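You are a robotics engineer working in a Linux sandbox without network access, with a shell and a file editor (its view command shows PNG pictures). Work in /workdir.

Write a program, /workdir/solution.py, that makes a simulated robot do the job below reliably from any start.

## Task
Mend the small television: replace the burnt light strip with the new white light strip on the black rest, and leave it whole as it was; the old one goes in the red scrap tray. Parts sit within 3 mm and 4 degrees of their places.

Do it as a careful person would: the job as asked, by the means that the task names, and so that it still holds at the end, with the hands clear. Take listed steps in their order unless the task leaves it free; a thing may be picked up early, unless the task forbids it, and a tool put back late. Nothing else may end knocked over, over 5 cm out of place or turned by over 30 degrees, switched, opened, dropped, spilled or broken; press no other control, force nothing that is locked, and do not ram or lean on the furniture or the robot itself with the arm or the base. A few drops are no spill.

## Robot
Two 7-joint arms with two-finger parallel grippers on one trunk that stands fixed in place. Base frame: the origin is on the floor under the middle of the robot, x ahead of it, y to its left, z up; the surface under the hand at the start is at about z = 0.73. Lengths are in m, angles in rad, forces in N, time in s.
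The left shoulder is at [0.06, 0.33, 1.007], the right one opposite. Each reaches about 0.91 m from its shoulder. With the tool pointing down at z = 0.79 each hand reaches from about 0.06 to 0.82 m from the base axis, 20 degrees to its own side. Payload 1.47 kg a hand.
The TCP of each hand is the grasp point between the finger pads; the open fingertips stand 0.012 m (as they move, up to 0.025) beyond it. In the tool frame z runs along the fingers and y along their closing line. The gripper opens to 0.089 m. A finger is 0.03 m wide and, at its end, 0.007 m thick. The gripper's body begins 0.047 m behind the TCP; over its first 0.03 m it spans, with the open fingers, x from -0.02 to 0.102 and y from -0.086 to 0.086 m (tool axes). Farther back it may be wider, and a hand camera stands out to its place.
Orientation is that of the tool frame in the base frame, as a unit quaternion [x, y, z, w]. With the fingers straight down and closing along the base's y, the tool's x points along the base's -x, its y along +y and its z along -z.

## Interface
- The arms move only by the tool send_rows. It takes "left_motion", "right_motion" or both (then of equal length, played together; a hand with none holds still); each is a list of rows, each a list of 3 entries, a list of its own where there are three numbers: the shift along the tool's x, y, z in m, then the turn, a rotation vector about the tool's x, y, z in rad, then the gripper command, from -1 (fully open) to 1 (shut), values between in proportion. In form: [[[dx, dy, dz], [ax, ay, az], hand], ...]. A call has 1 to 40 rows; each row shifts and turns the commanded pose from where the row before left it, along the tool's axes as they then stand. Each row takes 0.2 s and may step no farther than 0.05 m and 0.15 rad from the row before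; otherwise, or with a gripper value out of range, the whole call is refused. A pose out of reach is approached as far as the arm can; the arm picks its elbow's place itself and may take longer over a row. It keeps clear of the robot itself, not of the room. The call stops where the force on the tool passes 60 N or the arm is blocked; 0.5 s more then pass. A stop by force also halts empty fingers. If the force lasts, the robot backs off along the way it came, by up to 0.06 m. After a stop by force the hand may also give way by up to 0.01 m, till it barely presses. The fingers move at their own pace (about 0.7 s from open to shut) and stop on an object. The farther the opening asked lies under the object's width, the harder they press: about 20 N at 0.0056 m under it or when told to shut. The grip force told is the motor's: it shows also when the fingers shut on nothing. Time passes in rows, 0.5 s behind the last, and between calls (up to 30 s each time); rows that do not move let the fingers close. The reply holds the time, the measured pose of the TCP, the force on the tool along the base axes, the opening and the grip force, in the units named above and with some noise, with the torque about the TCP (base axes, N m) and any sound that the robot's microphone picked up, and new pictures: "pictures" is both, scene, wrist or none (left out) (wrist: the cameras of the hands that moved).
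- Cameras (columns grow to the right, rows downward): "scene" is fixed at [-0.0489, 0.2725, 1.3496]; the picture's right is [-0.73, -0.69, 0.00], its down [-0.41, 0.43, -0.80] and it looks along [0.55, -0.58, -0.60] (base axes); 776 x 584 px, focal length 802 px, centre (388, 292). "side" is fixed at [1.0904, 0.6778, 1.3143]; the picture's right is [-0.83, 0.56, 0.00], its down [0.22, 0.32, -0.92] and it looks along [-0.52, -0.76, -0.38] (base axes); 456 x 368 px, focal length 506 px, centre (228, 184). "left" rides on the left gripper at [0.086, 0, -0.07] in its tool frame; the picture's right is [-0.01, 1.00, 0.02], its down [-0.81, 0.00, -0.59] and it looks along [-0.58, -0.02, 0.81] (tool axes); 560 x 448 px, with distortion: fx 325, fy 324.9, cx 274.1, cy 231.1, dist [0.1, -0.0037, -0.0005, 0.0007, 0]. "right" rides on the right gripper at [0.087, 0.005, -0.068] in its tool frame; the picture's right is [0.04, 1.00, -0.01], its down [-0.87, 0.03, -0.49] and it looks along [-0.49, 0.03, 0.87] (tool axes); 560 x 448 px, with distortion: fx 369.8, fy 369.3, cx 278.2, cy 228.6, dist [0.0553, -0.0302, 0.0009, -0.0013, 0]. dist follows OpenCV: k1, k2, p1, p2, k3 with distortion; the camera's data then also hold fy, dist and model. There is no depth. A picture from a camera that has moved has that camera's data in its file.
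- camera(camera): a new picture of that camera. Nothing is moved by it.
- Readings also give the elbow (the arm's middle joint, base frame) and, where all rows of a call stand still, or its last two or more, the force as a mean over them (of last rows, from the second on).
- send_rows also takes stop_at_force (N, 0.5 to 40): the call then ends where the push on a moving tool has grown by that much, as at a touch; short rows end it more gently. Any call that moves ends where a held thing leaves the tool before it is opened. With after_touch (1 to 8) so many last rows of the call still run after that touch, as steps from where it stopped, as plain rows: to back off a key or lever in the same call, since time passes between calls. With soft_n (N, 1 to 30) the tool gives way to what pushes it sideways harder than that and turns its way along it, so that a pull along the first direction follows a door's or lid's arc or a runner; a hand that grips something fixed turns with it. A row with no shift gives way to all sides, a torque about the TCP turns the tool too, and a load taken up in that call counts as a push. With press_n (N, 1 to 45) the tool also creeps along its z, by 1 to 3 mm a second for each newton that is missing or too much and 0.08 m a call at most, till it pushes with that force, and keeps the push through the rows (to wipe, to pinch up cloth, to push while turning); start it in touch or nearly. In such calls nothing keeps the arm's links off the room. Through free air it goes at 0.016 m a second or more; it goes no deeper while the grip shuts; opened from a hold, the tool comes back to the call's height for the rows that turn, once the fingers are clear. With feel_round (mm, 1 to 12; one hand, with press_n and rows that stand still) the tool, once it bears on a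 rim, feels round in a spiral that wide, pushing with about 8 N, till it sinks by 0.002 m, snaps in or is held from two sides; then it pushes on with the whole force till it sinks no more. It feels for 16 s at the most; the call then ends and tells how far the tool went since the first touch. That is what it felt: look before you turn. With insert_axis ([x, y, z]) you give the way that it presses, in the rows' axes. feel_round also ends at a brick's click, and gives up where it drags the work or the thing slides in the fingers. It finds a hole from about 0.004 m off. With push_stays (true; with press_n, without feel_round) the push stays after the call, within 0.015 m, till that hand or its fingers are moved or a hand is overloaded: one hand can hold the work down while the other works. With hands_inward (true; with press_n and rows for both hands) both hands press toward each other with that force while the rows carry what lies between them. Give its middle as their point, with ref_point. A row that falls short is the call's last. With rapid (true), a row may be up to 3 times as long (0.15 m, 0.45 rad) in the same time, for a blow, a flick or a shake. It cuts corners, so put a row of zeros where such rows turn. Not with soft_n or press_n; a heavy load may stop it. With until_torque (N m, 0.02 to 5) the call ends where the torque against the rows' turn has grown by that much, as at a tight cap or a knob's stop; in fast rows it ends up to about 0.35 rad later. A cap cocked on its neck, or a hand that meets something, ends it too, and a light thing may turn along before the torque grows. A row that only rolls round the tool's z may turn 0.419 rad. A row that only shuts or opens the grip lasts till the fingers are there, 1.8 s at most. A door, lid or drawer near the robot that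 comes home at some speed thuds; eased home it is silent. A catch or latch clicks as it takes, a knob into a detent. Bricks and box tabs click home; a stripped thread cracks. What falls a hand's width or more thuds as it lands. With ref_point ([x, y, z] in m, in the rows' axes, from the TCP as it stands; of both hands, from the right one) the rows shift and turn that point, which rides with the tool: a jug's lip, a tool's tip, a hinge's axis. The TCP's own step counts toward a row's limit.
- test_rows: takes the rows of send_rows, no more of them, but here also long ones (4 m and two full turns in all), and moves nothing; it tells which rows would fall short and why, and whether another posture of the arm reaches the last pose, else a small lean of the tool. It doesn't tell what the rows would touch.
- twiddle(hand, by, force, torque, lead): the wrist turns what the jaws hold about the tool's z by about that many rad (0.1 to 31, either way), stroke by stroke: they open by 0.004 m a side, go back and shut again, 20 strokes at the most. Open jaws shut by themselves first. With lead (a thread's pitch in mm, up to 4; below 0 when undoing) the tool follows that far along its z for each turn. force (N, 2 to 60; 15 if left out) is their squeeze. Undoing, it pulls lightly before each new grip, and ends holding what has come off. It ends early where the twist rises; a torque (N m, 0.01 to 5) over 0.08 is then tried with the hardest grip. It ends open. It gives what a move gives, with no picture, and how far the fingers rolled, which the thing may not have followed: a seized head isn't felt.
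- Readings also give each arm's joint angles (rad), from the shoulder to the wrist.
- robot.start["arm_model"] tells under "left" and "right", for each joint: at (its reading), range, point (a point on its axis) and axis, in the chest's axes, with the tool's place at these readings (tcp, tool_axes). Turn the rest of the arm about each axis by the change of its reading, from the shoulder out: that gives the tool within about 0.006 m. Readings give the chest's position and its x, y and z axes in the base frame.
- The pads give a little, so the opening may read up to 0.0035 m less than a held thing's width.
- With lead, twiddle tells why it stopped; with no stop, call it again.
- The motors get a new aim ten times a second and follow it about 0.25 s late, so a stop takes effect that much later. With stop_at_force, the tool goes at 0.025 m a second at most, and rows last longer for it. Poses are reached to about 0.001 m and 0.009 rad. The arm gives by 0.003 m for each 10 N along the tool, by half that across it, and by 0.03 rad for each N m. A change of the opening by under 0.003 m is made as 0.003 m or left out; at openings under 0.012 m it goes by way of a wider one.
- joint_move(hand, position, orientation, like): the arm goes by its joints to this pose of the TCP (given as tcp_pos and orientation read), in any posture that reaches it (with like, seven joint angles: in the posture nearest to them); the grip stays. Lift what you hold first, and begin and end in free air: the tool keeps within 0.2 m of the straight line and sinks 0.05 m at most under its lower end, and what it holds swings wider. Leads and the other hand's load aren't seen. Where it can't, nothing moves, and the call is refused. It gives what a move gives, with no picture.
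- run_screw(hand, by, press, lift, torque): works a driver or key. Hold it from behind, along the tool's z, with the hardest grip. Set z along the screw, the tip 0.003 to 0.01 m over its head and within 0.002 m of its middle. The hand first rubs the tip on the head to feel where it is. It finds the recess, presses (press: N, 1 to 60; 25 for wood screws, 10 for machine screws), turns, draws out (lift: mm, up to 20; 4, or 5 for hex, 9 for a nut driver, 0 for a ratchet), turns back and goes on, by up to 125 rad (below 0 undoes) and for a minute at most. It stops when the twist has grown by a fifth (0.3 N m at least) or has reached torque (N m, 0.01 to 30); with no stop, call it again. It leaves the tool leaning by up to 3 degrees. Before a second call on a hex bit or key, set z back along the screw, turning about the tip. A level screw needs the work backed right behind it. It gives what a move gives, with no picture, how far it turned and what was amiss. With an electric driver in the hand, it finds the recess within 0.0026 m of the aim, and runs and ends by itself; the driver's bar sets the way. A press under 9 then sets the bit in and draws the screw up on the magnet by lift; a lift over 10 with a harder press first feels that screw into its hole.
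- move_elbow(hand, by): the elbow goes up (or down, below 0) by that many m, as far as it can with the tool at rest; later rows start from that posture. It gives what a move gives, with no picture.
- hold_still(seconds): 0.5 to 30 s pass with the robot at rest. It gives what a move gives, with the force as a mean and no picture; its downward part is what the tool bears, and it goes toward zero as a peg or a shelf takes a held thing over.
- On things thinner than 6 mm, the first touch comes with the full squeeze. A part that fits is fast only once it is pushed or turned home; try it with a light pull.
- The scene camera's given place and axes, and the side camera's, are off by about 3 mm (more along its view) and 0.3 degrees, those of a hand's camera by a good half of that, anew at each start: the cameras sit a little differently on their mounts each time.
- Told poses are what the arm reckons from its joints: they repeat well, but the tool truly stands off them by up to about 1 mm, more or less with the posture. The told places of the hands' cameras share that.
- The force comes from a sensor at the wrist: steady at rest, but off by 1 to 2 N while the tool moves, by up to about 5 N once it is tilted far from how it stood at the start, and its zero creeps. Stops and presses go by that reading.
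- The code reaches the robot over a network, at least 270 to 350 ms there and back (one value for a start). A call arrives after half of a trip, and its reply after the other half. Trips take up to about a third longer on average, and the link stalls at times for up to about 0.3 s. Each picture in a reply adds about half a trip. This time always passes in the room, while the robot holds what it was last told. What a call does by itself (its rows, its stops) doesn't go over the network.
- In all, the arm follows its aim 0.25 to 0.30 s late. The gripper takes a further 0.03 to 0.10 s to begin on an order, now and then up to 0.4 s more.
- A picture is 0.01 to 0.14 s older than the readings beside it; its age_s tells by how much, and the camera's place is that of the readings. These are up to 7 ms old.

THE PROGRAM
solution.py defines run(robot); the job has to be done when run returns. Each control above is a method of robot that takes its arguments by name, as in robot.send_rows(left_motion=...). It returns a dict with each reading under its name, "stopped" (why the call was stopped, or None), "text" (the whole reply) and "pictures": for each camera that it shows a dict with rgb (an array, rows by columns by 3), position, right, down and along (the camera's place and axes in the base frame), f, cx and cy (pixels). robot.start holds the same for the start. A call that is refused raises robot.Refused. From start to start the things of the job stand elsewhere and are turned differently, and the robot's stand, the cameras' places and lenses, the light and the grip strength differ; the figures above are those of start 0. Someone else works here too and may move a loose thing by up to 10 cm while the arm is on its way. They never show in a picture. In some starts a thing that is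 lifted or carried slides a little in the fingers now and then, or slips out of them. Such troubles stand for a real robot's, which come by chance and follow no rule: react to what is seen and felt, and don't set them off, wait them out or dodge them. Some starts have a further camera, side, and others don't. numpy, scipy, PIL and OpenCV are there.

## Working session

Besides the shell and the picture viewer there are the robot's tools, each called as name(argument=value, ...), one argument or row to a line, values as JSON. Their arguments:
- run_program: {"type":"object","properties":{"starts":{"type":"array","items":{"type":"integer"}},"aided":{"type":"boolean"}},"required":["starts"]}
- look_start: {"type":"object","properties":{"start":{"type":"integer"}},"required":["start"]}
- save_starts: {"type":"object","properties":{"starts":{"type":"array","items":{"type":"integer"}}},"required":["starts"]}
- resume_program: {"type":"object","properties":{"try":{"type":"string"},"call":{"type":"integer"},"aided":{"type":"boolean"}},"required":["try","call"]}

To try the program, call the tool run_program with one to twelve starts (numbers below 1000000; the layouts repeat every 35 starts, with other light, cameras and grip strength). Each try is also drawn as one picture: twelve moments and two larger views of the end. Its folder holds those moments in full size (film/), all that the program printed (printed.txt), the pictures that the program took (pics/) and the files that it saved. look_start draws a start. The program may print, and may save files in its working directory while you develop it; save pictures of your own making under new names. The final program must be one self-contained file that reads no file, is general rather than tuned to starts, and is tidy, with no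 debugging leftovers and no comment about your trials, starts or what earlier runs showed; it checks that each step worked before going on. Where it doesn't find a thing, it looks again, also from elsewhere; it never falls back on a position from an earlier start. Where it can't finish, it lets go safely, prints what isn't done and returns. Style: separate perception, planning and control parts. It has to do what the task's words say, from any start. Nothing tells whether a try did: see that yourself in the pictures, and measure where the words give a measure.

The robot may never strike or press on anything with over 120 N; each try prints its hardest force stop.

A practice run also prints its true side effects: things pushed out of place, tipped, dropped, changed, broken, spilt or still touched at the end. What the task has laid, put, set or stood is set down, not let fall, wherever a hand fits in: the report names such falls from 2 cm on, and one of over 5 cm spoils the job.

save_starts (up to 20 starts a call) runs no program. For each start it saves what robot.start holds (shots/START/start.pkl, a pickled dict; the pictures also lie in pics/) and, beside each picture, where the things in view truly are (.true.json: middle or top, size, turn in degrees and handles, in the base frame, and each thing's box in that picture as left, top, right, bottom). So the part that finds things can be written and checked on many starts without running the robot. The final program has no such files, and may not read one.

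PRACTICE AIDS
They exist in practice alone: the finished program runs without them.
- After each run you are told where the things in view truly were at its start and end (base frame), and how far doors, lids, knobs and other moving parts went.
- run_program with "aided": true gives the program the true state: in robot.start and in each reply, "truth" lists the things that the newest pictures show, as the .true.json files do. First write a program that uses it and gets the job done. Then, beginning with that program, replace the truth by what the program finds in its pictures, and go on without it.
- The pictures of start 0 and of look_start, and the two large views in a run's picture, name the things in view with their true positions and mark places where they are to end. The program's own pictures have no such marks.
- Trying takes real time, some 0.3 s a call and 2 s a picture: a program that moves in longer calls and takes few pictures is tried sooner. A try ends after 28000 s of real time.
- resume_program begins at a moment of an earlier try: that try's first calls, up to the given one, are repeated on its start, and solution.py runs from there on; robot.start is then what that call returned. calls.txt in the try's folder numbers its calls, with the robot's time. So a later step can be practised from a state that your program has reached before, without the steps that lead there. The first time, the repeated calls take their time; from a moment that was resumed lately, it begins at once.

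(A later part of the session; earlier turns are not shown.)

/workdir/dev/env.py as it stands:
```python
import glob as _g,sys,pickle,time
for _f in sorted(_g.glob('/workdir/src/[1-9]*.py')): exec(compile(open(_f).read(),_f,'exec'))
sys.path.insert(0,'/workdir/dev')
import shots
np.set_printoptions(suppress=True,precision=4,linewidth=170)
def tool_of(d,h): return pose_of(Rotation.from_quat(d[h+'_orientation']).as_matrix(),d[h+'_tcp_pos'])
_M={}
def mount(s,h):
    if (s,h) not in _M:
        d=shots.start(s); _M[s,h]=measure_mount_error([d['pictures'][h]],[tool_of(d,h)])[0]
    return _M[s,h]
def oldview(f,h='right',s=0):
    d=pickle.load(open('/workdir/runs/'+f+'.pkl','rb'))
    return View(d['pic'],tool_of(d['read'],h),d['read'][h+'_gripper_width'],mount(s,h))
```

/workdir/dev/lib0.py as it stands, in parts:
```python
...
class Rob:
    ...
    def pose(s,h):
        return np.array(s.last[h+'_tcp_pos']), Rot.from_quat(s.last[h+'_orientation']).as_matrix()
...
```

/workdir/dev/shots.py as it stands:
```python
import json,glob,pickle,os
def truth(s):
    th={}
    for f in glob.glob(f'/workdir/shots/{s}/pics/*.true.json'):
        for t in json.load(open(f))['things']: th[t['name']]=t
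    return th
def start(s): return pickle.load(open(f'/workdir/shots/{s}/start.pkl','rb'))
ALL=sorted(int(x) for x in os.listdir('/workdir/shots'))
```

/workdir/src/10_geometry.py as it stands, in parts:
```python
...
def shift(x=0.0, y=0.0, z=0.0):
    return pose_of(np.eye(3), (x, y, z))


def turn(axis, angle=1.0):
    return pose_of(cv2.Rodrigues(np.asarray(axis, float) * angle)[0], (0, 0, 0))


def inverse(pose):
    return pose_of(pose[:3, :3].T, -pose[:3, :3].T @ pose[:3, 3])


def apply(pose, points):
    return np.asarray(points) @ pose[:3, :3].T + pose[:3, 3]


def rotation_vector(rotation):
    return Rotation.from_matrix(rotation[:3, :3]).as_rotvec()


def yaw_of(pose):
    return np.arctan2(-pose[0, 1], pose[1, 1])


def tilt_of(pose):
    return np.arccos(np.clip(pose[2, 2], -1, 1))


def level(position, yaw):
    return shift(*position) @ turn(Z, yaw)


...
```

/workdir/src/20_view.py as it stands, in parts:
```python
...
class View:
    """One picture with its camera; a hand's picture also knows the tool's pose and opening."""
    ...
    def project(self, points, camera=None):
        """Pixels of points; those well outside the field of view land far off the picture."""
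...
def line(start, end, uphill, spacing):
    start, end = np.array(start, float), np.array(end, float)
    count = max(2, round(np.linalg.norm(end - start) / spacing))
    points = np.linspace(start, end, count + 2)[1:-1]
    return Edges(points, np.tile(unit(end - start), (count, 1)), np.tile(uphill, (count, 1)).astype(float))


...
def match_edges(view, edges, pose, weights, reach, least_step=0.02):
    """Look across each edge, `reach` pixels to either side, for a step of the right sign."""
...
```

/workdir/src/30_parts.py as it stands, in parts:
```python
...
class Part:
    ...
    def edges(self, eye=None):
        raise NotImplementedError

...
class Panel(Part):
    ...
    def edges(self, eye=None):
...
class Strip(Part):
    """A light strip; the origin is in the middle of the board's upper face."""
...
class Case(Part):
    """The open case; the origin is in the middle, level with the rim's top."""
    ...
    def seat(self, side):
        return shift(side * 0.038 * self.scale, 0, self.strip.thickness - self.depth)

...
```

```bash
cd /workdir && ls runs/012_start0 runs/010_start0 runs/009_start0 start0/pics && cat dev/mont.py && python dev/mont.py /tmp/m.png 2 1.0 start0/pics/000_scene.png start0/pics/000_right.png start0/pics/000_left.png start0/pics/000_side.png; python dev/mont.py /tmp/m2.png 3 1.0 runs/010_start0/r1.png runs/010_start0/r3.png runs/012_start0/u0.png runs/012_start0/s2.png runs/012_start0/p0.png runs/009_start0/r2.png
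```

```text
runs/009_start0:
calls.txt
d0.pkl
d0.png
film
film.png
l0.pkl
l0.png
pics
printed.txt
r0.pkl
r0.png
r1.pkl
r1.png
r2.pkl
r2.png
r3.pkl
r3.png
s1.pkl
s1.png
solution.py

runs/010_start0:
calls.txt
film
film.png
pics
printed.txt
r0.pkl
r0.png
r1.pkl
r1.png
r2.pkl
r2.png
r3.pkl
r3.png
r4.pkl
r4.png
s1.pkl
s1.png
solution.py

runs/012_start0:
calls.txt
film
film.png
g0.pkl
g0.png
g1.pkl
g1.png
p0.pkl
p0.png
p1.pkl
p1.png
pics
printed.txt
s0.pkl
s0.png
s1.pkl
s1.png
s2.pkl
s2.png
solution.py
u0.pkl
u0.png
u1.pkl
u1.png
under.pkl
under.png

start0/pics:
000_left.json
000_left.png
000_right.json
000_right.png
000_scene.json
000_scene.png
000_side.json
000_side.png
import sys,cv2,numpy as np
out=sys.argv[1]; cols=int(sys.argv[2]); sc=float(sys.argv[3]); fs=sys.argv[4:]
ims=[cv2.imread(f) for f in fs]
ims=[cv2.resize(i,None,fx=sc,fy=sc,interpolation=cv2.INTER_CUBIC if sc>1 else cv2.INTER_AREA) for i in ims]
H=max(i.shape[0] for i in ims);W=max(i.shape[1] for i in ims)
rows=(len(ims)+cols-1)//cols
o=np.zeros((rows*H,cols*W,3),np.uint8)
for k,i in enumerate(ims):
    o[k//cols*H:k//cols*H+i.shape[0],k%cols*W:k%cols*W+i.shape[1]]=i
    lab='/'.join(p for p in fs[k].split('/') if p not in('runs','pics','files'))[-32:]
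    cv2.putText(o,lab,(k%cols*W+3,k//cols*H+14),0,0.45,(0,255,255),1)
cv2.imwrite(out,o)
```

View /tmp/m.png

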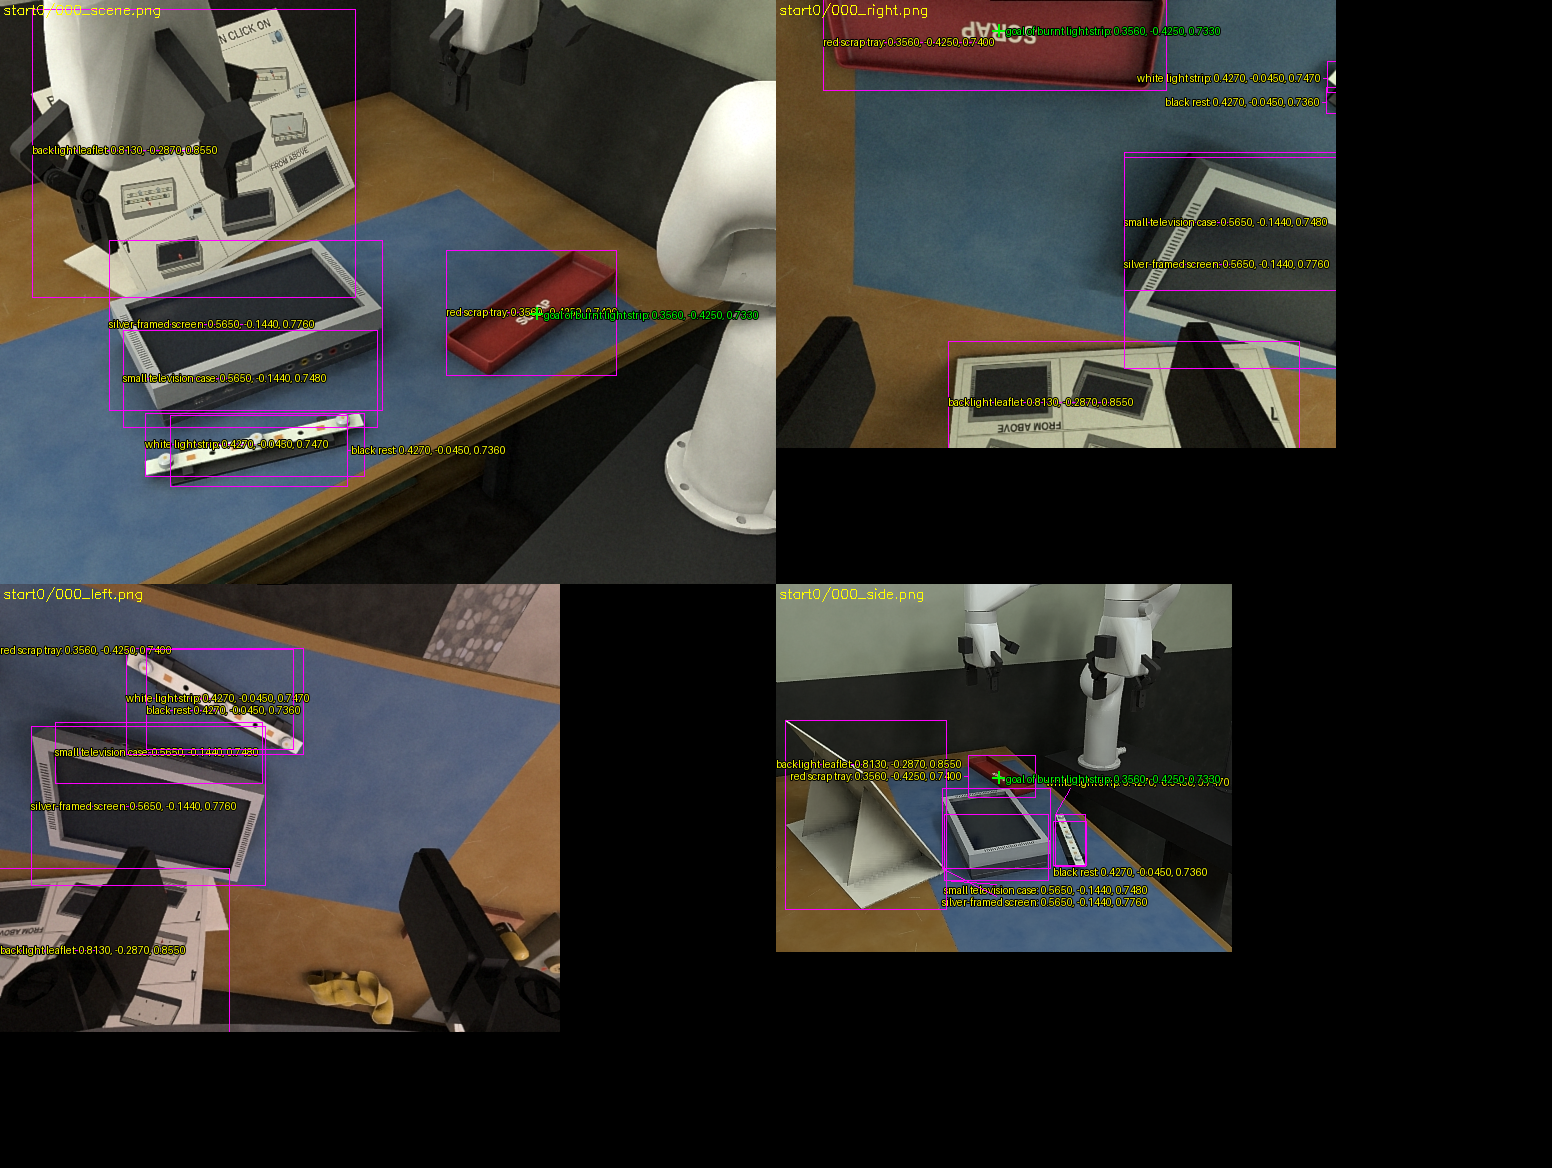

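View /tmp/m2.png

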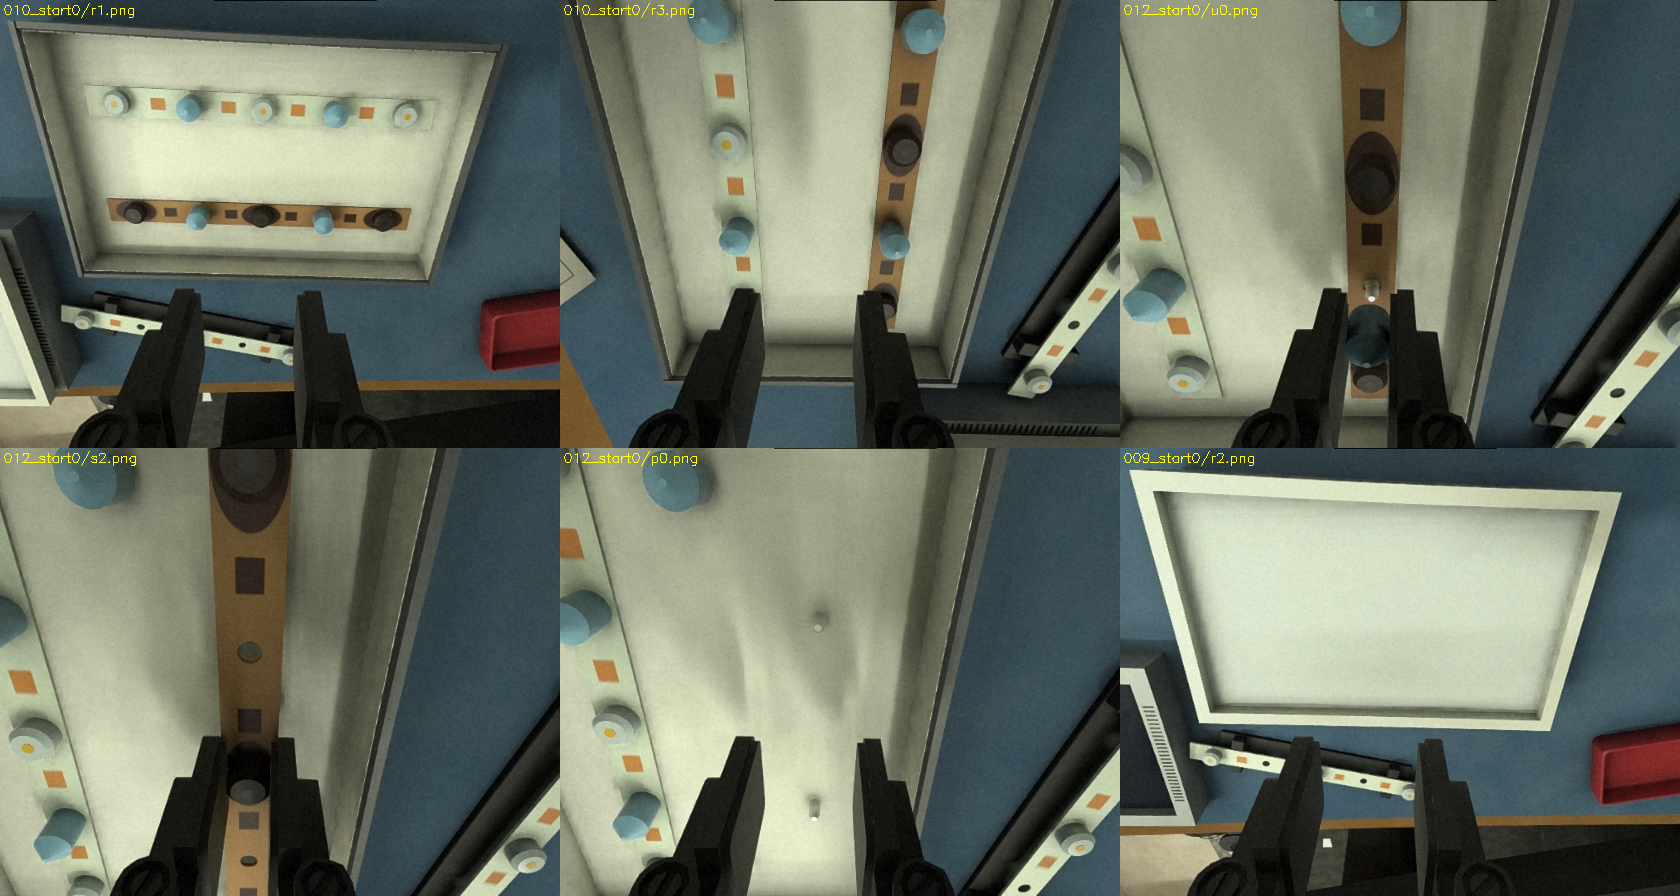

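```bash
cd /workdir && cat > dev/t.py <<'E'
exec(open('/workdir/dev/env.py').read())
def draw(v,part,pose,name):
    im=cv2.resize(v.rgb.astype(np.uint8)[:,:,::-1],None,fx=2,fy=2,interpolation=cv2.INTER_CUBIC)
    e=part.edges(apply(np.linalg.inv(pose),v.eye))
    for p in v.project(apply(pose,e.points)): cv2.circle(im,tuple(np.rint((p+0.5)*2-0.5).astype(int).tolist()),1,(0,0,255),-1)
    cv2.imwrite(name,im)
def rep(tag,s): print(tag,s.pose[:3,3],np.degrees([yaw_of(s.pose),tilt_of(s.pose)]).round(2),round(s.growth,4),s.support,round(s.share,2))
S=0.992
for f in ['010_start0/r%d'%i for i in range(1,5)]+['012_start0/'+x for x in 'g0 u0 g1 u1 s0 s1 s2 p0 p1'.split()]:
    v=oldview(f); c=Case(S); c.fixed_seats=(1,)
    g=level((0.565,-0.144,0.767),np.radians(-16))
    t=time.time(); s=fit(c,[v],g,LEVEL); rep(f+' case',s); 
    rep('      at height',fit(c,[v],g,LEVEL_AT_HEIGHT))
    if '010' in f:
        rep('      any size',fit(c,[v],g,LEVEL_AT_HEIGHT+ANY_SIZE))
        rep('      any pose',fit(c,[v],g,ANY_POSE))
        for side in(-1,1):
            b=Strip(S,side<0); q=fit(b,[v],s.pose@c.seat(side),LEVEL_AT_HEIGHT); q.pose=inverse(s.pose)@q.pose; rep('      strip',q)
    draw(v,c,s.pose,'/tmp/c_%s.png'%f[-2:])
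E
python dev/t.py; python dev/mont.py /tmp/m.png 2 0.8 /tmp/c_r1.png /tmp/c_r2.png /tmp/c_r3.png /tmp/c_s0.png
```

```text
010_start0/r1 case [ 0.5626 -0.1443  0.7655] [-15.95   0.  ] 1.0 214 0.98
      at height [ 0.5627 -0.1447  0.767 ] [-15.87   0.  ] 1.0 175 0.8
      any size [ 0.5631 -0.1445  0.767 ] [-15.95   0.  ] 0.9934 214 0.98
      any pose [ 0.5626 -0.1443  0.7656] [-15.94   0.18] 1.0 216 0.99
      strip [-0.038   0.0001 -0.0238] [0.02 0.  ] 1.0 104 0.76
      strip [ 0.0381  0.     -0.0238] [-0.03  0.  ] 1.0 107 0.79
010_start0/r2 case [ 0.5637 -0.1444  0.7659] [-15.91   0.  ] 1.0 137 0.96
      at height [ 0.5641 -0.1442  0.767 ] [-16.11   0.  ] 1.0 118 0.84
      any size [ 0.5639 -0.1445  0.767 ] [-15.91   0.  ] 0.9941 137 0.96
      any pose [ 0.5637 -0.1443  0.7659] [-15.9    0.07] 1.0 137 0.96
      strip [-0.0383  0.     -0.0238] [-0.05  0.  ] 1.0 88 0.65
      strip [ 0.0377 -0.0001 -0.0238] [-0.06  0.  ] 1.0 105 0.78
010_start0/r3 case [ 0.5653 -0.1424  0.7654] [-15.83   0.  ] 1.0 89 0.74
      at height [ 0.5656 -0.1443  0.767 ] [-15.71   0.  ] 1.0 79 0.65
      any size [ 0.5651 -0.1429  0.767 ] [-15.83   0.  ] 0.9886 89 0.74
      any pose [ 0.5674 -0.1432  0.7656] [-15.9    3.05] 1.0 105 0.87
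      strip [-0.0381 -0.0005 -0.0238] [-0.04  0.  ] 1.0 84 0.87
      strip [ 0.0384 -0.0008 -0.0238] [-0.2  0. ] 1.0 70 0.75
010_start0/r4 case [ 0.5647 -0.1441  0.766 ] [-15.67   0.  ] 1.0 71 0.82
      at height [ 0.5653 -0.1444  0.767 ] [-15.72   0.  ] 1.0 60 0.69
      any size [ 0.5644 -0.1448  0.767 ] [-15.67   0.  ] 0.9913 71 0.82
      any pose [ 0.5665 -0.1443  0.766 ] [-15.9    2.08] 1.0 78 0.89
      strip [-0.0382  0.001  -0.0238] [-0.17  0.  ] 1.0 53 0.66
      strip [ 0.0383  0.     -0.0238] [-0.4  0. ] 1.0 55 0.73
012_start0/g0 case [ 0.5656 -0.1438  0.7672] [-15.59   0.  ] 1.0 34 1.0
      at height [ 0.5656 -0.1434  0.767 ] [-15.68   0.  ] 1.0 34 1.0
012_start0/u0 case [ 0.5658 -0.1435  0.767 ] [-15.8   0. ] 1.0 54 1.0
      at height [ 0.5658 -0.1435  0.767 ] [-15.79   0.  ] 1.0 54 1.0
012_start0/g1 case [ 0.565  -0.1431  0.7671] [-16.01   0.  ] 1.0 47 0.98
      at height [ 0.565  -0.1431  0.767 ] [-16.01   0.  ] 1.0 48 0.98
012_start0/u1 case [ 0.5652 -0.1424  0.7668] [-16.06   0.  ] 1.0 70 0.96
      at height [ 0.5652 -0.1424  0.767 ] [-16.05   0.  ] 1.0 67 0.92
012_start0/s0 case [ 0.5653 -0.1431  0.7669] [-16.09   0.  ] 1.0 64 0.91
      at height [ 0.5653 -0.1432  0.767 ] [-16.06   0.  ] 1.0 64 0.91
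012_start0/s1 case [ 0.5657 -0.1431  0.7672] [-15.9   0. ] 1.0 34 1.0
      at height [ 0.5658 -0.1428  0.767 ] [-15.99   0.  ] 1.0 34 1.0
012_start0/s2 case [ 0.5655 -0.1431  0.7668] [-15.96   0.  ] 1.0 53 1.0
      at height [ 0.5655 -0.1432  0.767 ] [-15.9   0. ] 1.0 49 0.92
012_start0/p0 case [ 0.5655 -0.1429  0.7668] [-16.04   0.  ] 1.0 52 0.83
      at height [ 0.5655 -0.1431  0.767 ] [-15.94   0.  ] 1.0 52 0.83
012_start0/p1 case [ 0.5657 -0.1435  0.7673] [-15.75   0.  ] 1.0 79 0.8
      at height [ 0.5655 -0.1433  0.767 ] [-15.6   0. ] 1.0 66 0.67
```

View /tmp/m.png

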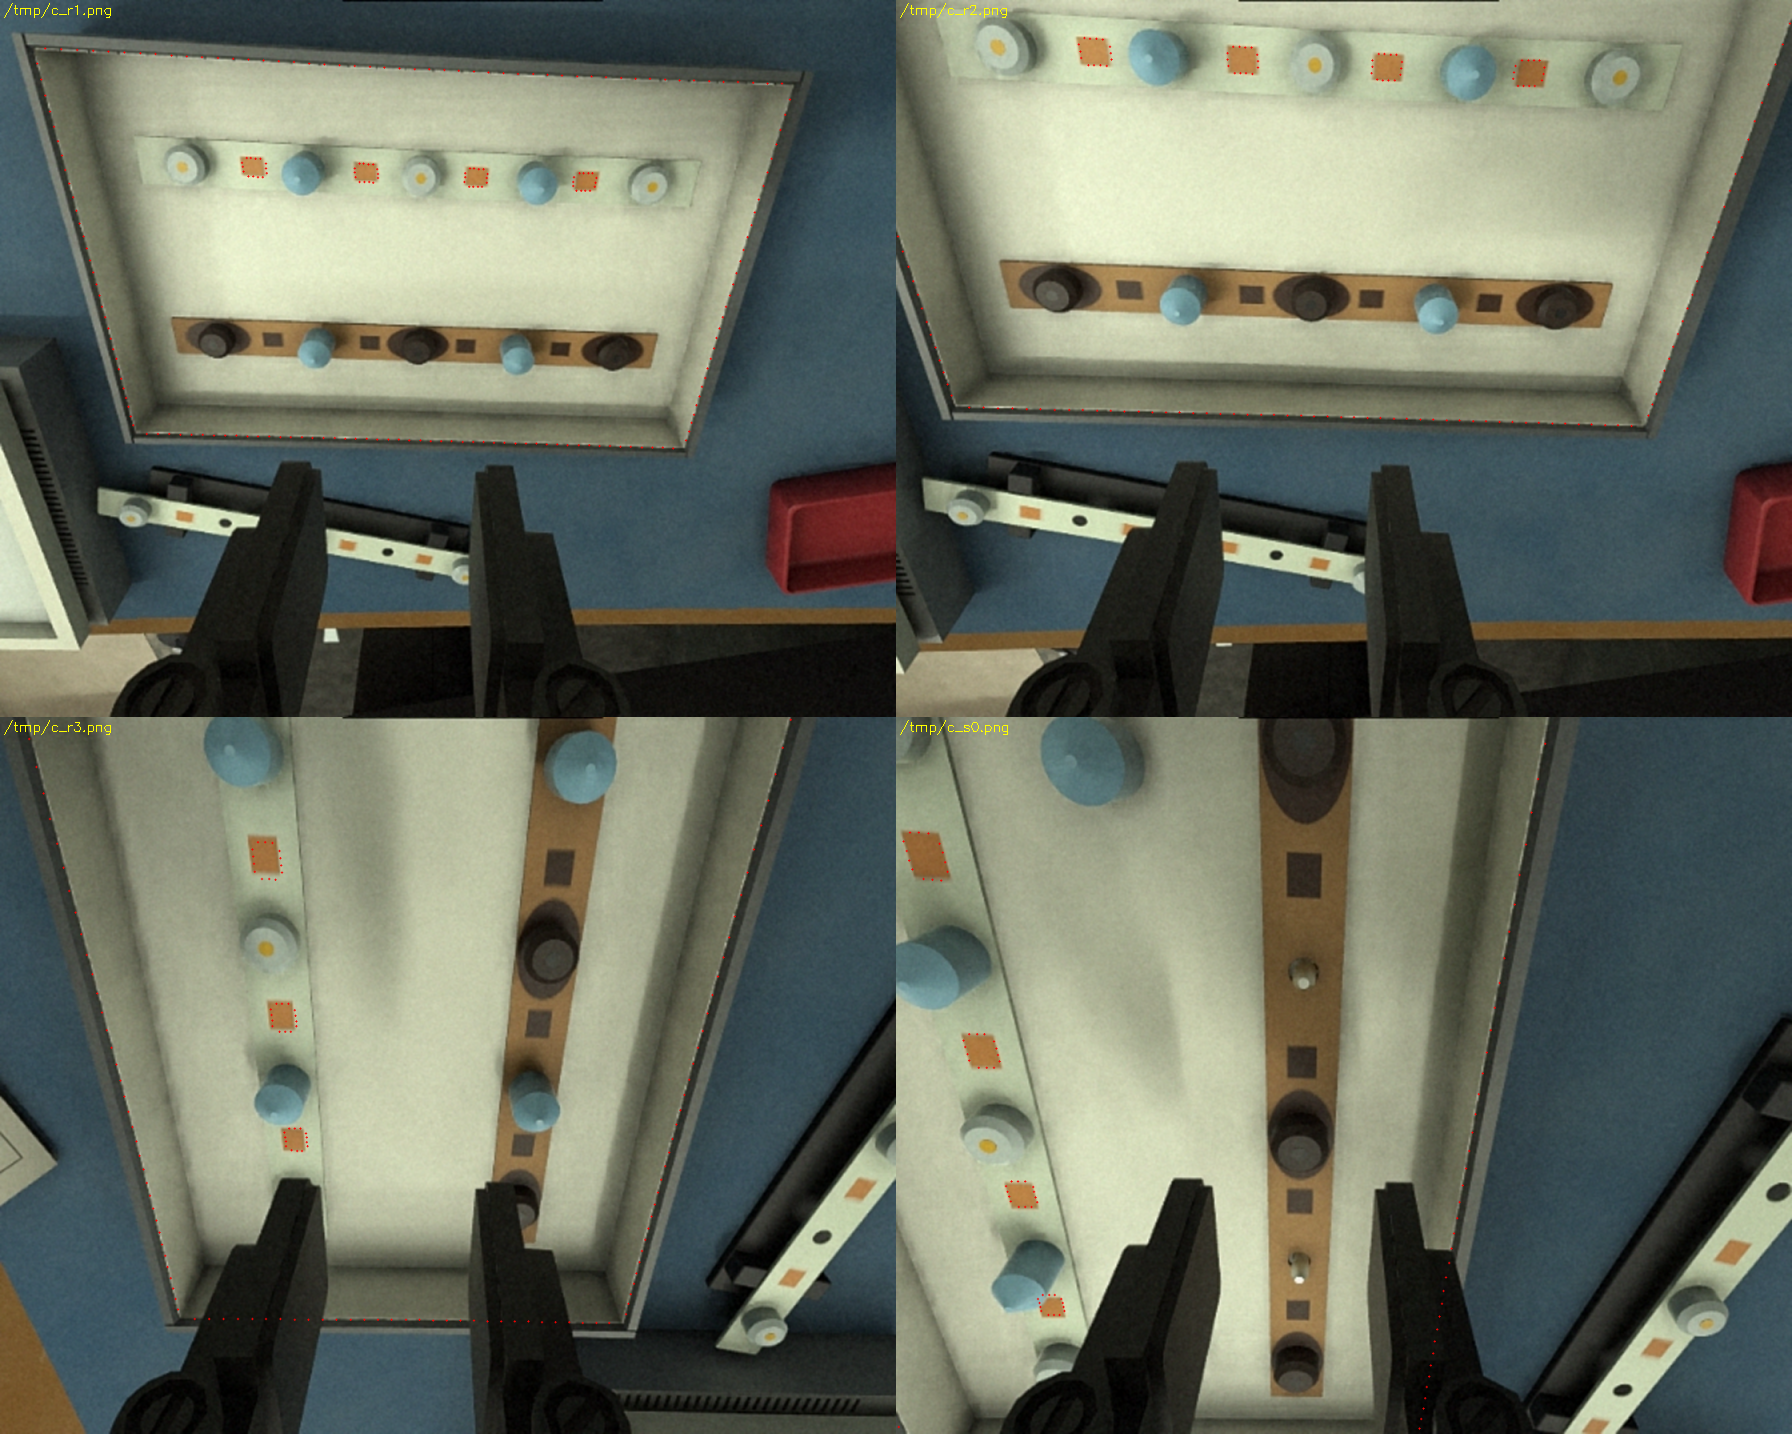

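```bash
cd /workdir && tail -22 runs/010_start0/printed.txt | cut -c1-330; tail -12 runs/010_start0/calls.txt | cut -c1-200; tail -12 runs/010_start0/solution.py; cat > dev/t.py <<'E'
exec(open('/workdir/dev/env.py').read())
for f in ['010_start0/r%d'%i for i in range(1,5)]+['012_start0/'+x for x in 'g0 u0 s0 p0 p1'.split()]:
    d=pickle.load(open('/workdir/runs/'+f+'.pkl','rb'))
    v=View(d['pic']); T=tool_of(d['read'],'right'); M=inverse(T)@v.camera
    print(f,M[:3,3],np.degrees(rotation_vector(M)),{k:x for k,x in d['pic'].items() if k in('age_s',)},d['read']['time_s'])
print(d['pic'].keys(),d['read'].keys())
E
python dev/t.py
```

```text
grip 0.030 right t 118.3 p [0.4494, 0.2016, 0.7918] F [-0.3, -0.2, 0.1] T [0.02, -0.04, 0.0] w 0.0297 0.0 []
move->[0.4499 0.2007 0.8952] right t 119.8 p [0.4503, 0.2005, 0.8944] F [-0.3, 0.1, -0.4] T [-0.02, -0.05, 0.0] w 0.0297 0.1 []
jm->[ 0.564 -0.145  0.919] right t 123.3 p [0.5638, -0.1455, 0.9189] F [0.0, 0.3, 0.1] T [-0.05, 0.0, 0.0] w 0.0297 0.1 []
    like [ 0.35  0.27  0.    1.85 -0.    1.03  0.63] got [0.319, 0.264, 0.033, 1.852, -0.005, 1.026, 0.632]
jm->[ 0.5255 -0.134   0.879 ] right t 125.1 p [0.5248, -0.1335, 0.8791] F [-0.2, 0.0, 0.1] T [0.01, -0.04, 0.01] w 0.0297 0.2 []
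    like [ 0.4   0.22  0.    2.04 -0.    0.89  0.68] got [0.349, 0.215, 0.051, 2.04, -0.01, 0.885, 0.684]
jm->[ 0.575  -0.1065  0.839 ] right t 128.7 p [0.5755, -0.1069, 0.839] F [-0.4, -0.1, 0.6] T [0.01, -0.08, 0.0] w 0.0297 0.1 []
    like [ 0.41  0.45  0.    1.83 -0.    0.87  2.26] got [0.424, 0.45, -0.017, 1.822, 0.012, 0.871, 2.25]
jm->[ 0.564 -0.145  0.809] right t 130.5 p [0.5645, -0.1443, 0.8093] F [0.1, 0.0, 0.0] T [0.0, 0.01, 0.01] w 0.0297 0.0 []
    like [ 0.35  0.43  0.    1.96 -0.    0.76  2.2 ] got [0.38, 0.431, -0.031, 1.953, 0.023, 0.759, 2.183]
jm->[ 0.4 -0.4  1. ] right t 133.3 p [0.4001, -0.4005, 0.9997] F [-0.1, 0.3, 0.0] T [-0.03, -0.02, 0.0] w 0.0297 0.0 []
    like [-0.2  -0.44  0.    2.37  0.    1.21  1.44] got [-0.209, -0.435, 0.005, 2.367, 0.003, 1.213, 1.438]
{'name': 'small television case', 'centre': [0.564, -0.145, 0.748], 'size': [0.256, 0.159, 0.038], 'yaw': -106.0, 'tilt': 0, 'foot_top_z': [0.729, 0.767]}
{'name': 'white light strip', 'centre': [0.427, -0.045, 0.747], 'size': [0.218, 0.018, 0.009], 'yaw': -119.0, 'tilt': 0, 'foot_top_z': [0.742, 0.752]}
{'name': 'white diffuser panel', 'centre': [0.522, 0.183, 0.767], 'size': [0.256, 0.159, 0.017], 'yaw': -106.0, 'tilt': 0, 'foot_top_z': [0.758, 0.775]}
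{'name': 'silver-framed screen', 'centre': [0.522, 0.18, 0.744], 'size': [0.263, 0.166, 0.029], 'yaw': -106.0, 'tilt': 0, 'foot_top_z': [0.73, 0.758]}
{'name': 'scrap', 'top': [0.356, -0.425, 0.733], 'size': [0.252, 0.064], 'yaw': -92.0}
{'name': 'black rest', 'centre': [0.427, -0.045, 0.736], 'size': [0.176, 0.037, 0.013], 'yaw': -119.0, 'tilt': 0, 'foot_top_z': [0.729, 0.742]}
{'name': 'red scrap tray', 'centre': [0.356, -0.425, 0.74], 'size': [0.258, 0.069, 0.022], 'yaw': -92.0, 'tilt': 0, 'foot_top_z': [0.729, 0.751]}
{'name': 'backlight leaflet', 'centre': [0.813, -0.287, 0.855], 'size': [0.398, 0.182, 0.251], 'yaw': -84.0, 'tilt': 0, 'foot_top_z': [0.729, 0.981]}
{'name': 'blue support post', 'centre': [0.515, -0.177, 0.752], 'size': [0.014, 0.014, 0.018], 'yaw': -106.0, 'tilt': 0, 'foot_top_z': [0.743, 0.762]}
{'name': 'burnt light strip', 'centre': [0.528, -0.135, 0.746], 'size': [0.218, 0.018, 0.009], 'yaw': -106.0, 'tilt': 0, 'foot_top_z': [0.741, 0.751]}
54 118.3 s send_rows
55 119.8 s send_rows
56 123.3 s joint_move
57 123.7 s camera
58 125.1 s joint_move
59 125.6 s camera
60 128.7 s joint_move
61 129.1 s camera
62 130.5 s joint_move
63 130.9 s camera
64 133.3 s joint_move
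65 133.6 s camera
    r.move(h,q+[0,0,0.02],R0,step=0.02)
    r.move(h,q+[0,0,-0.005],R0,step=0.02)
    r.move(h,q+[0,0,-0.03],R0,step=0.001,stop_at_force=4)
    r.setgrip(h,0.03)
    r.move(h,q+[0,0,0.1],R0)
    jm(r,h,c+Rz@[0.0,0.0,0.14],down(yaw+np.pi)); r.pic(h,'r1')
    jm(r,h,c+Rz@[-0.04,0.0,0.10],down(yaw+np.pi)); r.pic(h,'r2')
    jm(r,h,c+Rz@[0,0.04,0.06],down(yaw+np.pi/2)); r.pic(h,'r3')
    jm(r,h,c+Rz@[0,0.0,0.03],down(yaw+np.pi/2)); r.pic(h,'r4')
    jm(r,h,[0.4,-0.4,1.0],down(1.5)); 
    r.pic('scene','s1')
    for t in r.truth.values(): print(t)
010_start0/r1 [ 0.0862  0.005  -0.0672] [-23.8741 -21.7612  85.7889] {'age_s': 0.021} 123.3
010_start0/r2 [ 0.0872  0.006  -0.0671] [-23.8832 -21.7604  85.8162] {'age_s': 0.03} 125.1
010_start0/r3 [ 0.086   0.0054 -0.0664] [-23.9451 -21.7147  85.8191] {'age_s': 0.017} 128.7
010_start0/r4 [ 0.0866  0.0055 -0.0667] [-23.9419 -21.5725  85.8101] {'age_s': 0.03} 130.5
012_start0/g0 [ 0.0863  0.0052 -0.0672] [-23.9682 -21.6124  85.7117] {'age_s': 0.027} 142.2
012_start0/u0 [ 0.0863  0.0053 -0.0669] [-24.0097 -21.5855  85.6821] {'age_s': 0.027} 160.3
012_start0/s0 [ 0.0866  0.0058 -0.0669] [-24.0394 -21.6523  85.7291] {'age_s': 0.036} 229.2
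012_start0/p0 [ 0.0862  0.0052 -0.0671] [-24.0068 -21.6241  85.7349] {'age_s': 0.018} 263.4
012_start0/p1 [ 0.0867  0.0054 -0.0669] [-23.8849 -21.614   85.7444] {'age_s': 0.017} 268.1
dict_keys(['position', 'right', 'down', 'along', 'f', 'cx', 'cy', 'fy', 'dist', 'model', 'age_s', 'rgb']) dict_keys(['stopped', 'text', 'time_s', 'left_tcp_pos', 'left_orientation', 'left_ft_force', 'left_ft_torque', 'left_gripper_width', 'left_grip_force', 'left_joint angles', 'left_elbow', 'right_tcp_pos', 'right_orientation', 'right_ft_force', 'right_ft_torque', 'right_gripper_width', 'right_grip_force', 'right_joint angles', 'right_elbow', 'chest position', 'chest axes', 'taken', 'arm_model', 'left_mean force', 'right_mean force', "right joints allow a turn about the tool's z of", 'heard', "left joints allow a turn about the tool's z of", 'stopped in row 7 (right hand)', 'stopped in row 6 (right hand)', 'stopped in row 8 (right hand)'])
```

```bash
cd /workdir && cat >> dev/env.py <<'E'
def draw(v,part,pose,name,k=2):
    im=cv2.resize(v.rgb.astype(np.uint8)[:,:,::-1],None,fx=k,fy=k,interpolation=cv2.INTER_CUBIC)
    e=part.edges(apply(np.linalg.inv(pose),v.eye))
    for p in v.project(apply(pose,e.points)): cv2.circle(im,tuple(np.rint((p+0.5)*k-0.5).astype(int).tolist()),1,(0,0,255),-1)
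    cv2.imwrite(name,im)
def rep(tag,s): print(tag,s.pose[:3,3],np.degrees([yaw_of(s.pose),s.pose[2,0],s.pose[2,1]]).round(2),round(s.growth,4),s.support,round(s.share,2))
E
cat > dev/t.py <<'E'
exec(open('/workdir/dev/env.py').read())
S=0.992
for f in ['010_start0/r3','010_start0/r4','012_start0/s0','012_start0/p1']:
    v=oldview(f); c=Case(S); c.fixed_seats=(1,-1) if 'p1' not in f else (1,)
    g=level((0.565,-0.144,0.767),np.radians(-16))
    s=fit(c,[v],g,LEVEL); rep(f+' case',s); draw(v,c,s.pose,'/tmp/a_%s.png'%f[-2:],3)
    s=fit(c,[v],g,ANY_POSE); rep('      any pose',s)
    b=Strip(S,True); q=fit(b,[v],g@c.seat(-1),ANY_POSE); rep('   burnt',q)
    q=fit(b,[v],g@c.seat(-1),LEVEL); rep('   burnt',q)
    draw(v,b,q.pose,'/tmp/b_%s.png'%f[-2:],3)
E
python dev/t.py
```

```text
010_start0/r3 case [ 0.5651 -0.1427  0.7655] [-15.93   0.     0.  ] 1.0 127 0.78
      any pose [ 0.565  -0.143   0.7652] [-15.91   0.07   0.35] 1.0 122 0.75
   burnt [ 0.529  -0.1341  0.7451] [-15.81  -0.8   -0.29] 1.0 91 0.96
   burnt [ 0.5289 -0.134   0.7448] [-15.87  -0.    -0.  ] 1.0 91 0.96
010_start0/r4 case [ 0.5647 -0.1436  0.7659] [-15.69   0.    -0.  ] 1.0 81 0.64
      any pose [ 0.5668 -0.1446  0.7661] [-15.85  -2.48   0.25] 1.0 99 0.78
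   burnt [ 0.5286 -0.1341  0.7446] [-15.72  -0.79  -0.31] 1.0 76 0.97
   burnt [ 0.5286 -0.134   0.7445] [-15.82  -0.    -0.  ] 1.0 76 0.97
012_start0/s0 case [ 0.565  -0.1432  0.7675] [-16.18  -0.     0.  ] 1.0 104 0.83
      any pose [ 0.5652 -0.1434  0.7674] [-15.98  -0.21   0.61] 1.0 119 0.94
   burnt [ 0.5285 -0.1329  0.7443] [-16.15  -0.25   0.01] 1.0 128 1.0
   burnt [ 0.5285 -0.1329  0.7444] [-16.15  -0.     0.  ] 1.0 128 1.0
012_start0/p1 case [ 0.5657 -0.1435  0.7673] [-15.75  -0.     0.  ] 1.0 79 0.8
      any pose [ 0.5669 -0.1431  0.767 ] [-15.86  -0.82   0.13] 1.0 76 0.78
   burnt [ 0.5274 -0.1222  0.727 ] [-17.29   0.56   0.28] 1.0 15 0.15
   burnt [ 0.528  -0.1259  0.7293] [-14.98   0.     0.  ] 1.0 19 0.19
```

View /tmp/a_r3.png

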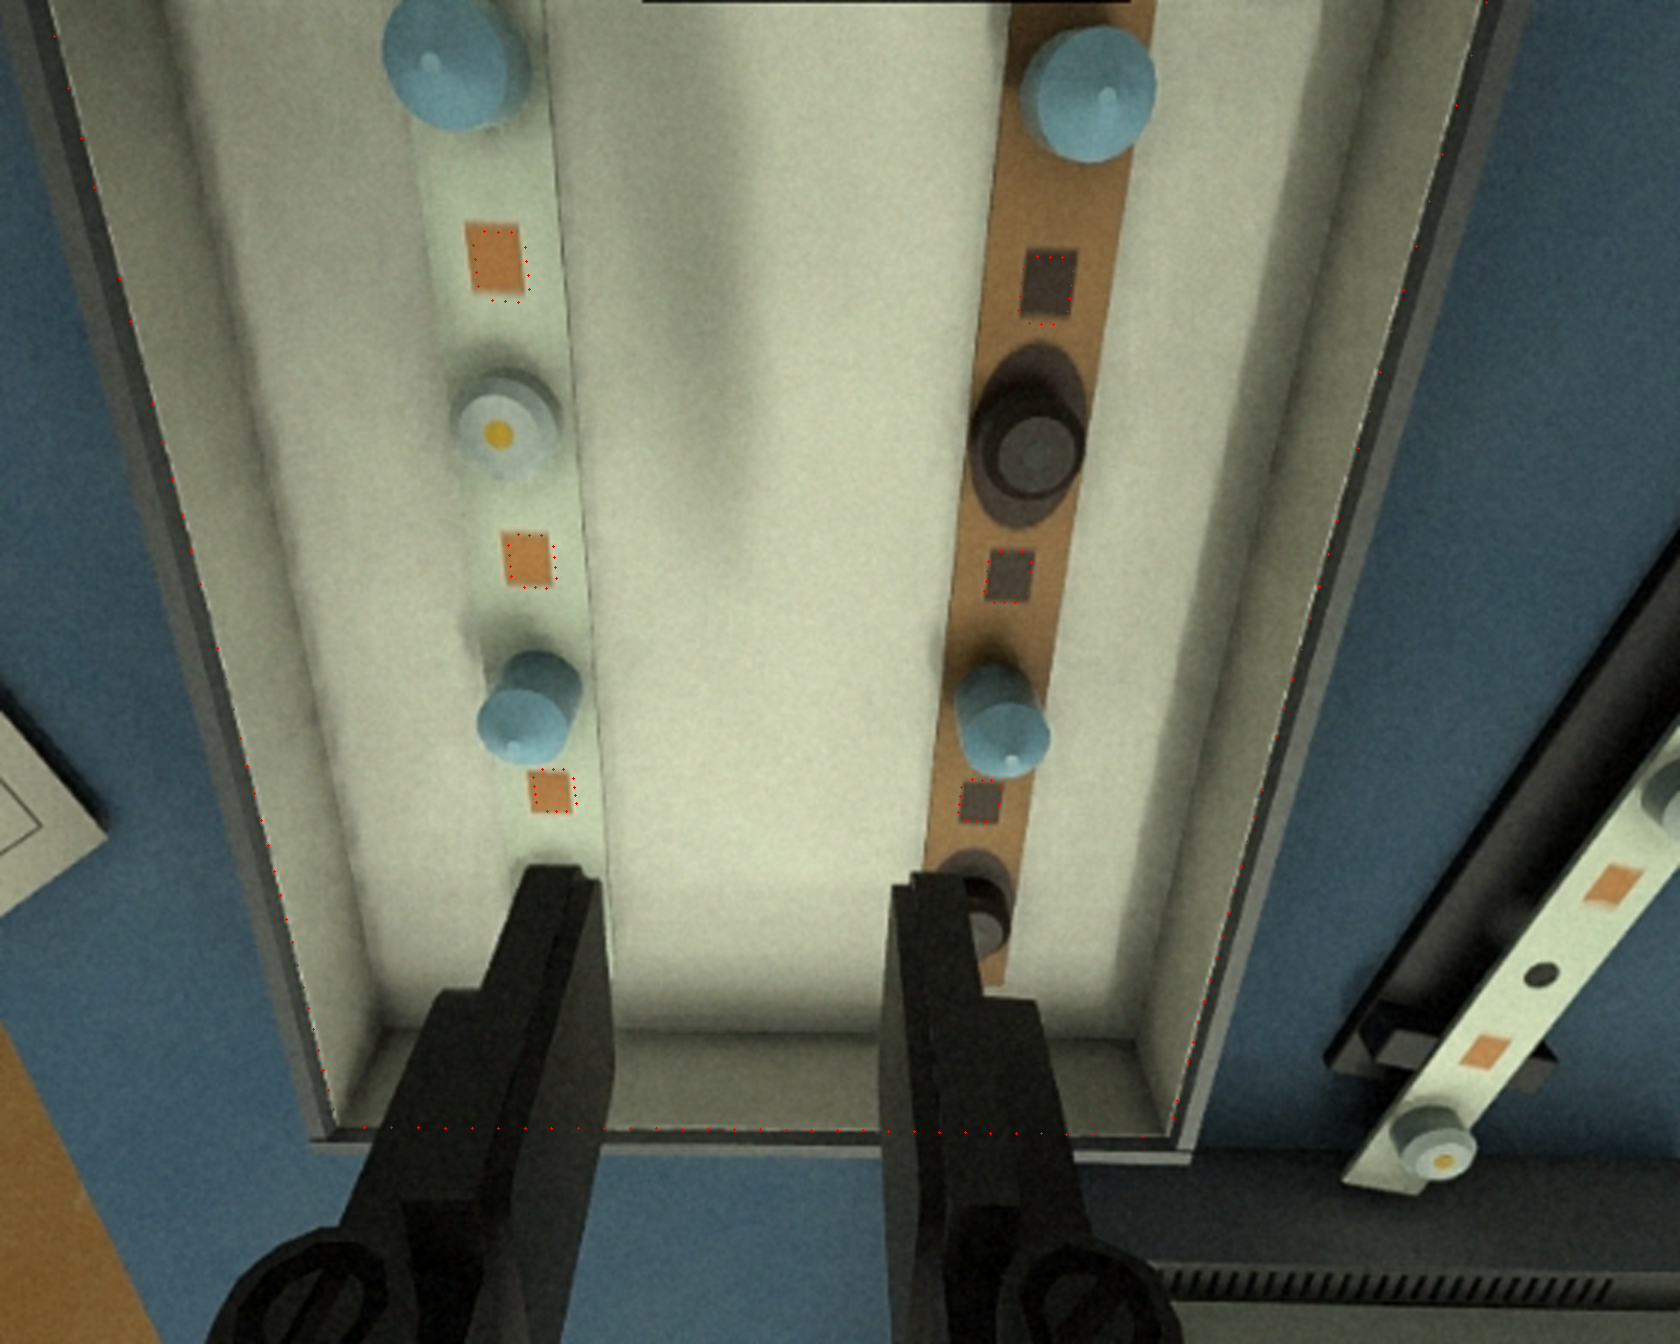

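```bash
cd /workdir && cat > dev/ba.py <<'E'
exec(open('/workdir/dev/env.py').read())
from scipy.optimize import least_squares
S=0.992
names=['ix','iy','lining','seat','p1','p2','pw','pl','sw','sl']
P0=np.array([0.077,0.126,0.0205,0.038,0.022,0.066,0.0035,0.0045,0.009,0.110])
def model(P,burnt):
    ix,iy,lin,seat,p1,p2,pw,pl,sw,sl=P*S
    e=NO_EDGES
    def rect(half,inward,n,mid):
        out=NO_EDGES
        for across,along in((X,Y),(Y,X)):
            for o in(across,-across):
                m=mid+o*np.append(half,0); r=along*np.append(half,0)
                k=n[0] if along[0] else n[1]
                out+=line(m-r,m+r,-o if inward else o,2*np.linalg.norm(r)/k)
        return out
    e+=rect((ix,iy),True,(30,50),lin*Z)
    for sd in((1,-1) if burnt else (1,)):
        for y in(-p2,-p1,p1,p2): e+=rect((pw,pl),False,(3,4),np.array([sd*seat,y,0]))
    if burnt:
        o=rect((sw,sl),False,(4,50),-seat*X)
        o0=rect((0.009,0.11),False,(4,50),-seat*X)
        e+=o[np.abs(o0.points[:,1:2]-(-0.09,-0.045,0,0.045,0.09)).min(1)>0.013]
    return e
fs=['010_start0/r%d'%i for i in range(1,5)]+['012_start0/'+x for x in 'g0 u1 s0 s2 p0 p1'.split()]
grp=[0,0,0,0,0,1,1,1,1,1]; burnt=[1,1,1,1,1,0,0,0,0,0]
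d0=shots.start(0); M0=inverse(tool_of(d0,'right'))@View(d0['pictures']['right']).camera
V=[]
for f in fs:
    d=pickle.load(open('/workdir/runs/'+f+'.pkl','rb'))
    V.append(View(d['pic'],View(d['pic']).camera@inverse(M0),d['read']['right_gripper_width'],mount(0,'right')))
cam0=[v.camera.copy() for v in V]
x=np.r_[P0,0.565,-0.144,0.7435,-0.279,0.565,-0.143,0.7435,-0.279,np.zeros(6),np.zeros(3*len(V))]
def unpack(x):
    P=x[:10]; poses=[level(x[10:13],x[13]),level(x[14:17],x[17])]
    E=shift(*x[18:21])@turn(x[21:24])
    cams=[shift(*x[24+3*i:27+3*i])@v.tool@E@inverse(v.tool)@c for i,(v,c) in enumerate(zip(V,cam0))]
    return P,poses,cams
for reach in(8,5,3,2,2):
    P,poses,cams=unpack(x); obs=[]
    for i,v in enumerate(V):
        v.camera=cams[i]; e=model(P,burnt[i]); m=match_edges(v,e,poses[grp[i]],BRIGHTNESS,reach,0.05)
        idx=[np.argmin(np.linalg.norm(e.points-p,axis=1)) for p in m.edges.points]; obs.append((idx,m))
    def res(x):
        P,poses,cams=unpack(x); ms=[model(P,0),model(P,1)]
        return np.concatenate([np.sum((V[i].project(apply(poses[grp[i]],ms[burnt[i]].points[idx]),cams[i])-m.pixels)*m.normals,1) for i,(idx,m) in enumerate(obs)]+[np.tile(np.r_[x[18:21]/0.0005,x[21:24]/0.003,x[24:]/0.0003]*0.3,10)])
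    r=least_squares(res,x,loss='cauchy',f_scale=reach/4,x_scale=0.001); x=r.x
    print(reach,np.median(np.abs(r.fun)),dict(zip(names,(x[:10]*1000).round(2).tolist())),x[10:18],x[18:21]*1000,np.degrees(x[21:24]))
print(x[24:].reshape(-1,3)*1000)
E
python dev/ba.py
```

```text
8 0.1720385735108148 {'ix': 76.16, 'iy': 125.08, 'lining': 22.09, 'seat': 38.01, 'p1': 22.09, 'p2': 66.2, 'pw': 3.6, 'pl': 4.45, 'sw': 9.16, 'sl': 109.96} [ 0.5646 -0.1445  0.7436 -0.2771  0.5646 -0.1437  0.744  -0.2796] [0.3778 0.1764 0.1169] [ 0.1524  0.1893 -0.0305]
5 0.16885165295035823 {'ix': 76.09, 'iy': 125.03, 'lining': 22.13, 'seat': 38.0, 'p1': 22.07, 'p2': 66.16, 'pw': 3.59, 'pl': 4.45, 'sw': 9.15, 'sl': 109.93} [ 0.5645 -0.1445  0.7437 -0.2771  0.5645 -0.1437  0.744  -0.2799] [0.3635 0.206  0.107 ] [ 0.1566  0.1842 -0.0239]
3 0.15376503853774162 {'ix': 76.1, 'iy': 125.02, 'lining': 22.12, 'seat': 38.02, 'p1': 22.07, 'p2': 66.16, 'pw': 3.59, 'pl': 4.45, 'sw': 9.09, 'sl': 109.86} [ 0.5645 -0.1446  0.7437 -0.2775  0.5645 -0.1438  0.744  -0.2804] [0.3943 0.1755 0.1186] [ 0.14    0.1822 -0.0035]
2 0.14050689677545294 {'ix': 76.08, 'iy': 125.0, 'lining': 22.12, 'seat': 38.03, 'p1': 22.07, 'p2': 66.14, 'pw': 3.59, 'pl': 4.45, 'sw': 9.01, 'sl': 109.87} [ 0.5645 -0.1446  0.7437 -0.278   0.5645 -0.1438  0.744  -0.2809] [0.3974 0.1409 0.1252] [0.1277 0.1895 0.0236]
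2 0.13975821126212096 {'ix': 76.08, 'iy': 125.0, 'lining': 22.13, 'seat': 38.03, 'p1': 22.07, 'p2': 66.15, 'pw': 3.59, 'pl': 4.45, 'sw': 9.01, 'sl': 109.87} [ 0.5645 -0.1446  0.7437 -0.2781  0.5645 -0.1438  0.744  -0.2809] [0.3982 0.1429 0.1262] [0.1283 0.189  0.0247]
[[ 0.166  -0.0167 -0.1017]
 [-0.0579  0.0284 -0.014 ]
 [-0.2339  0.0403  0.1616]
 [-0.0188 -0.0261  0.1227]
 [ 0.1258 -0.0258 -0.1672]
 [ 0.3606 -0.217  -0.0099]
 [ 0.0923  0.0368 -0.1748]
 [-0.0389  0.0045  0.1246]
 [-0.038  -0.0156  0.0183]
 [-0.5064  0.1767  0.0301]]
```

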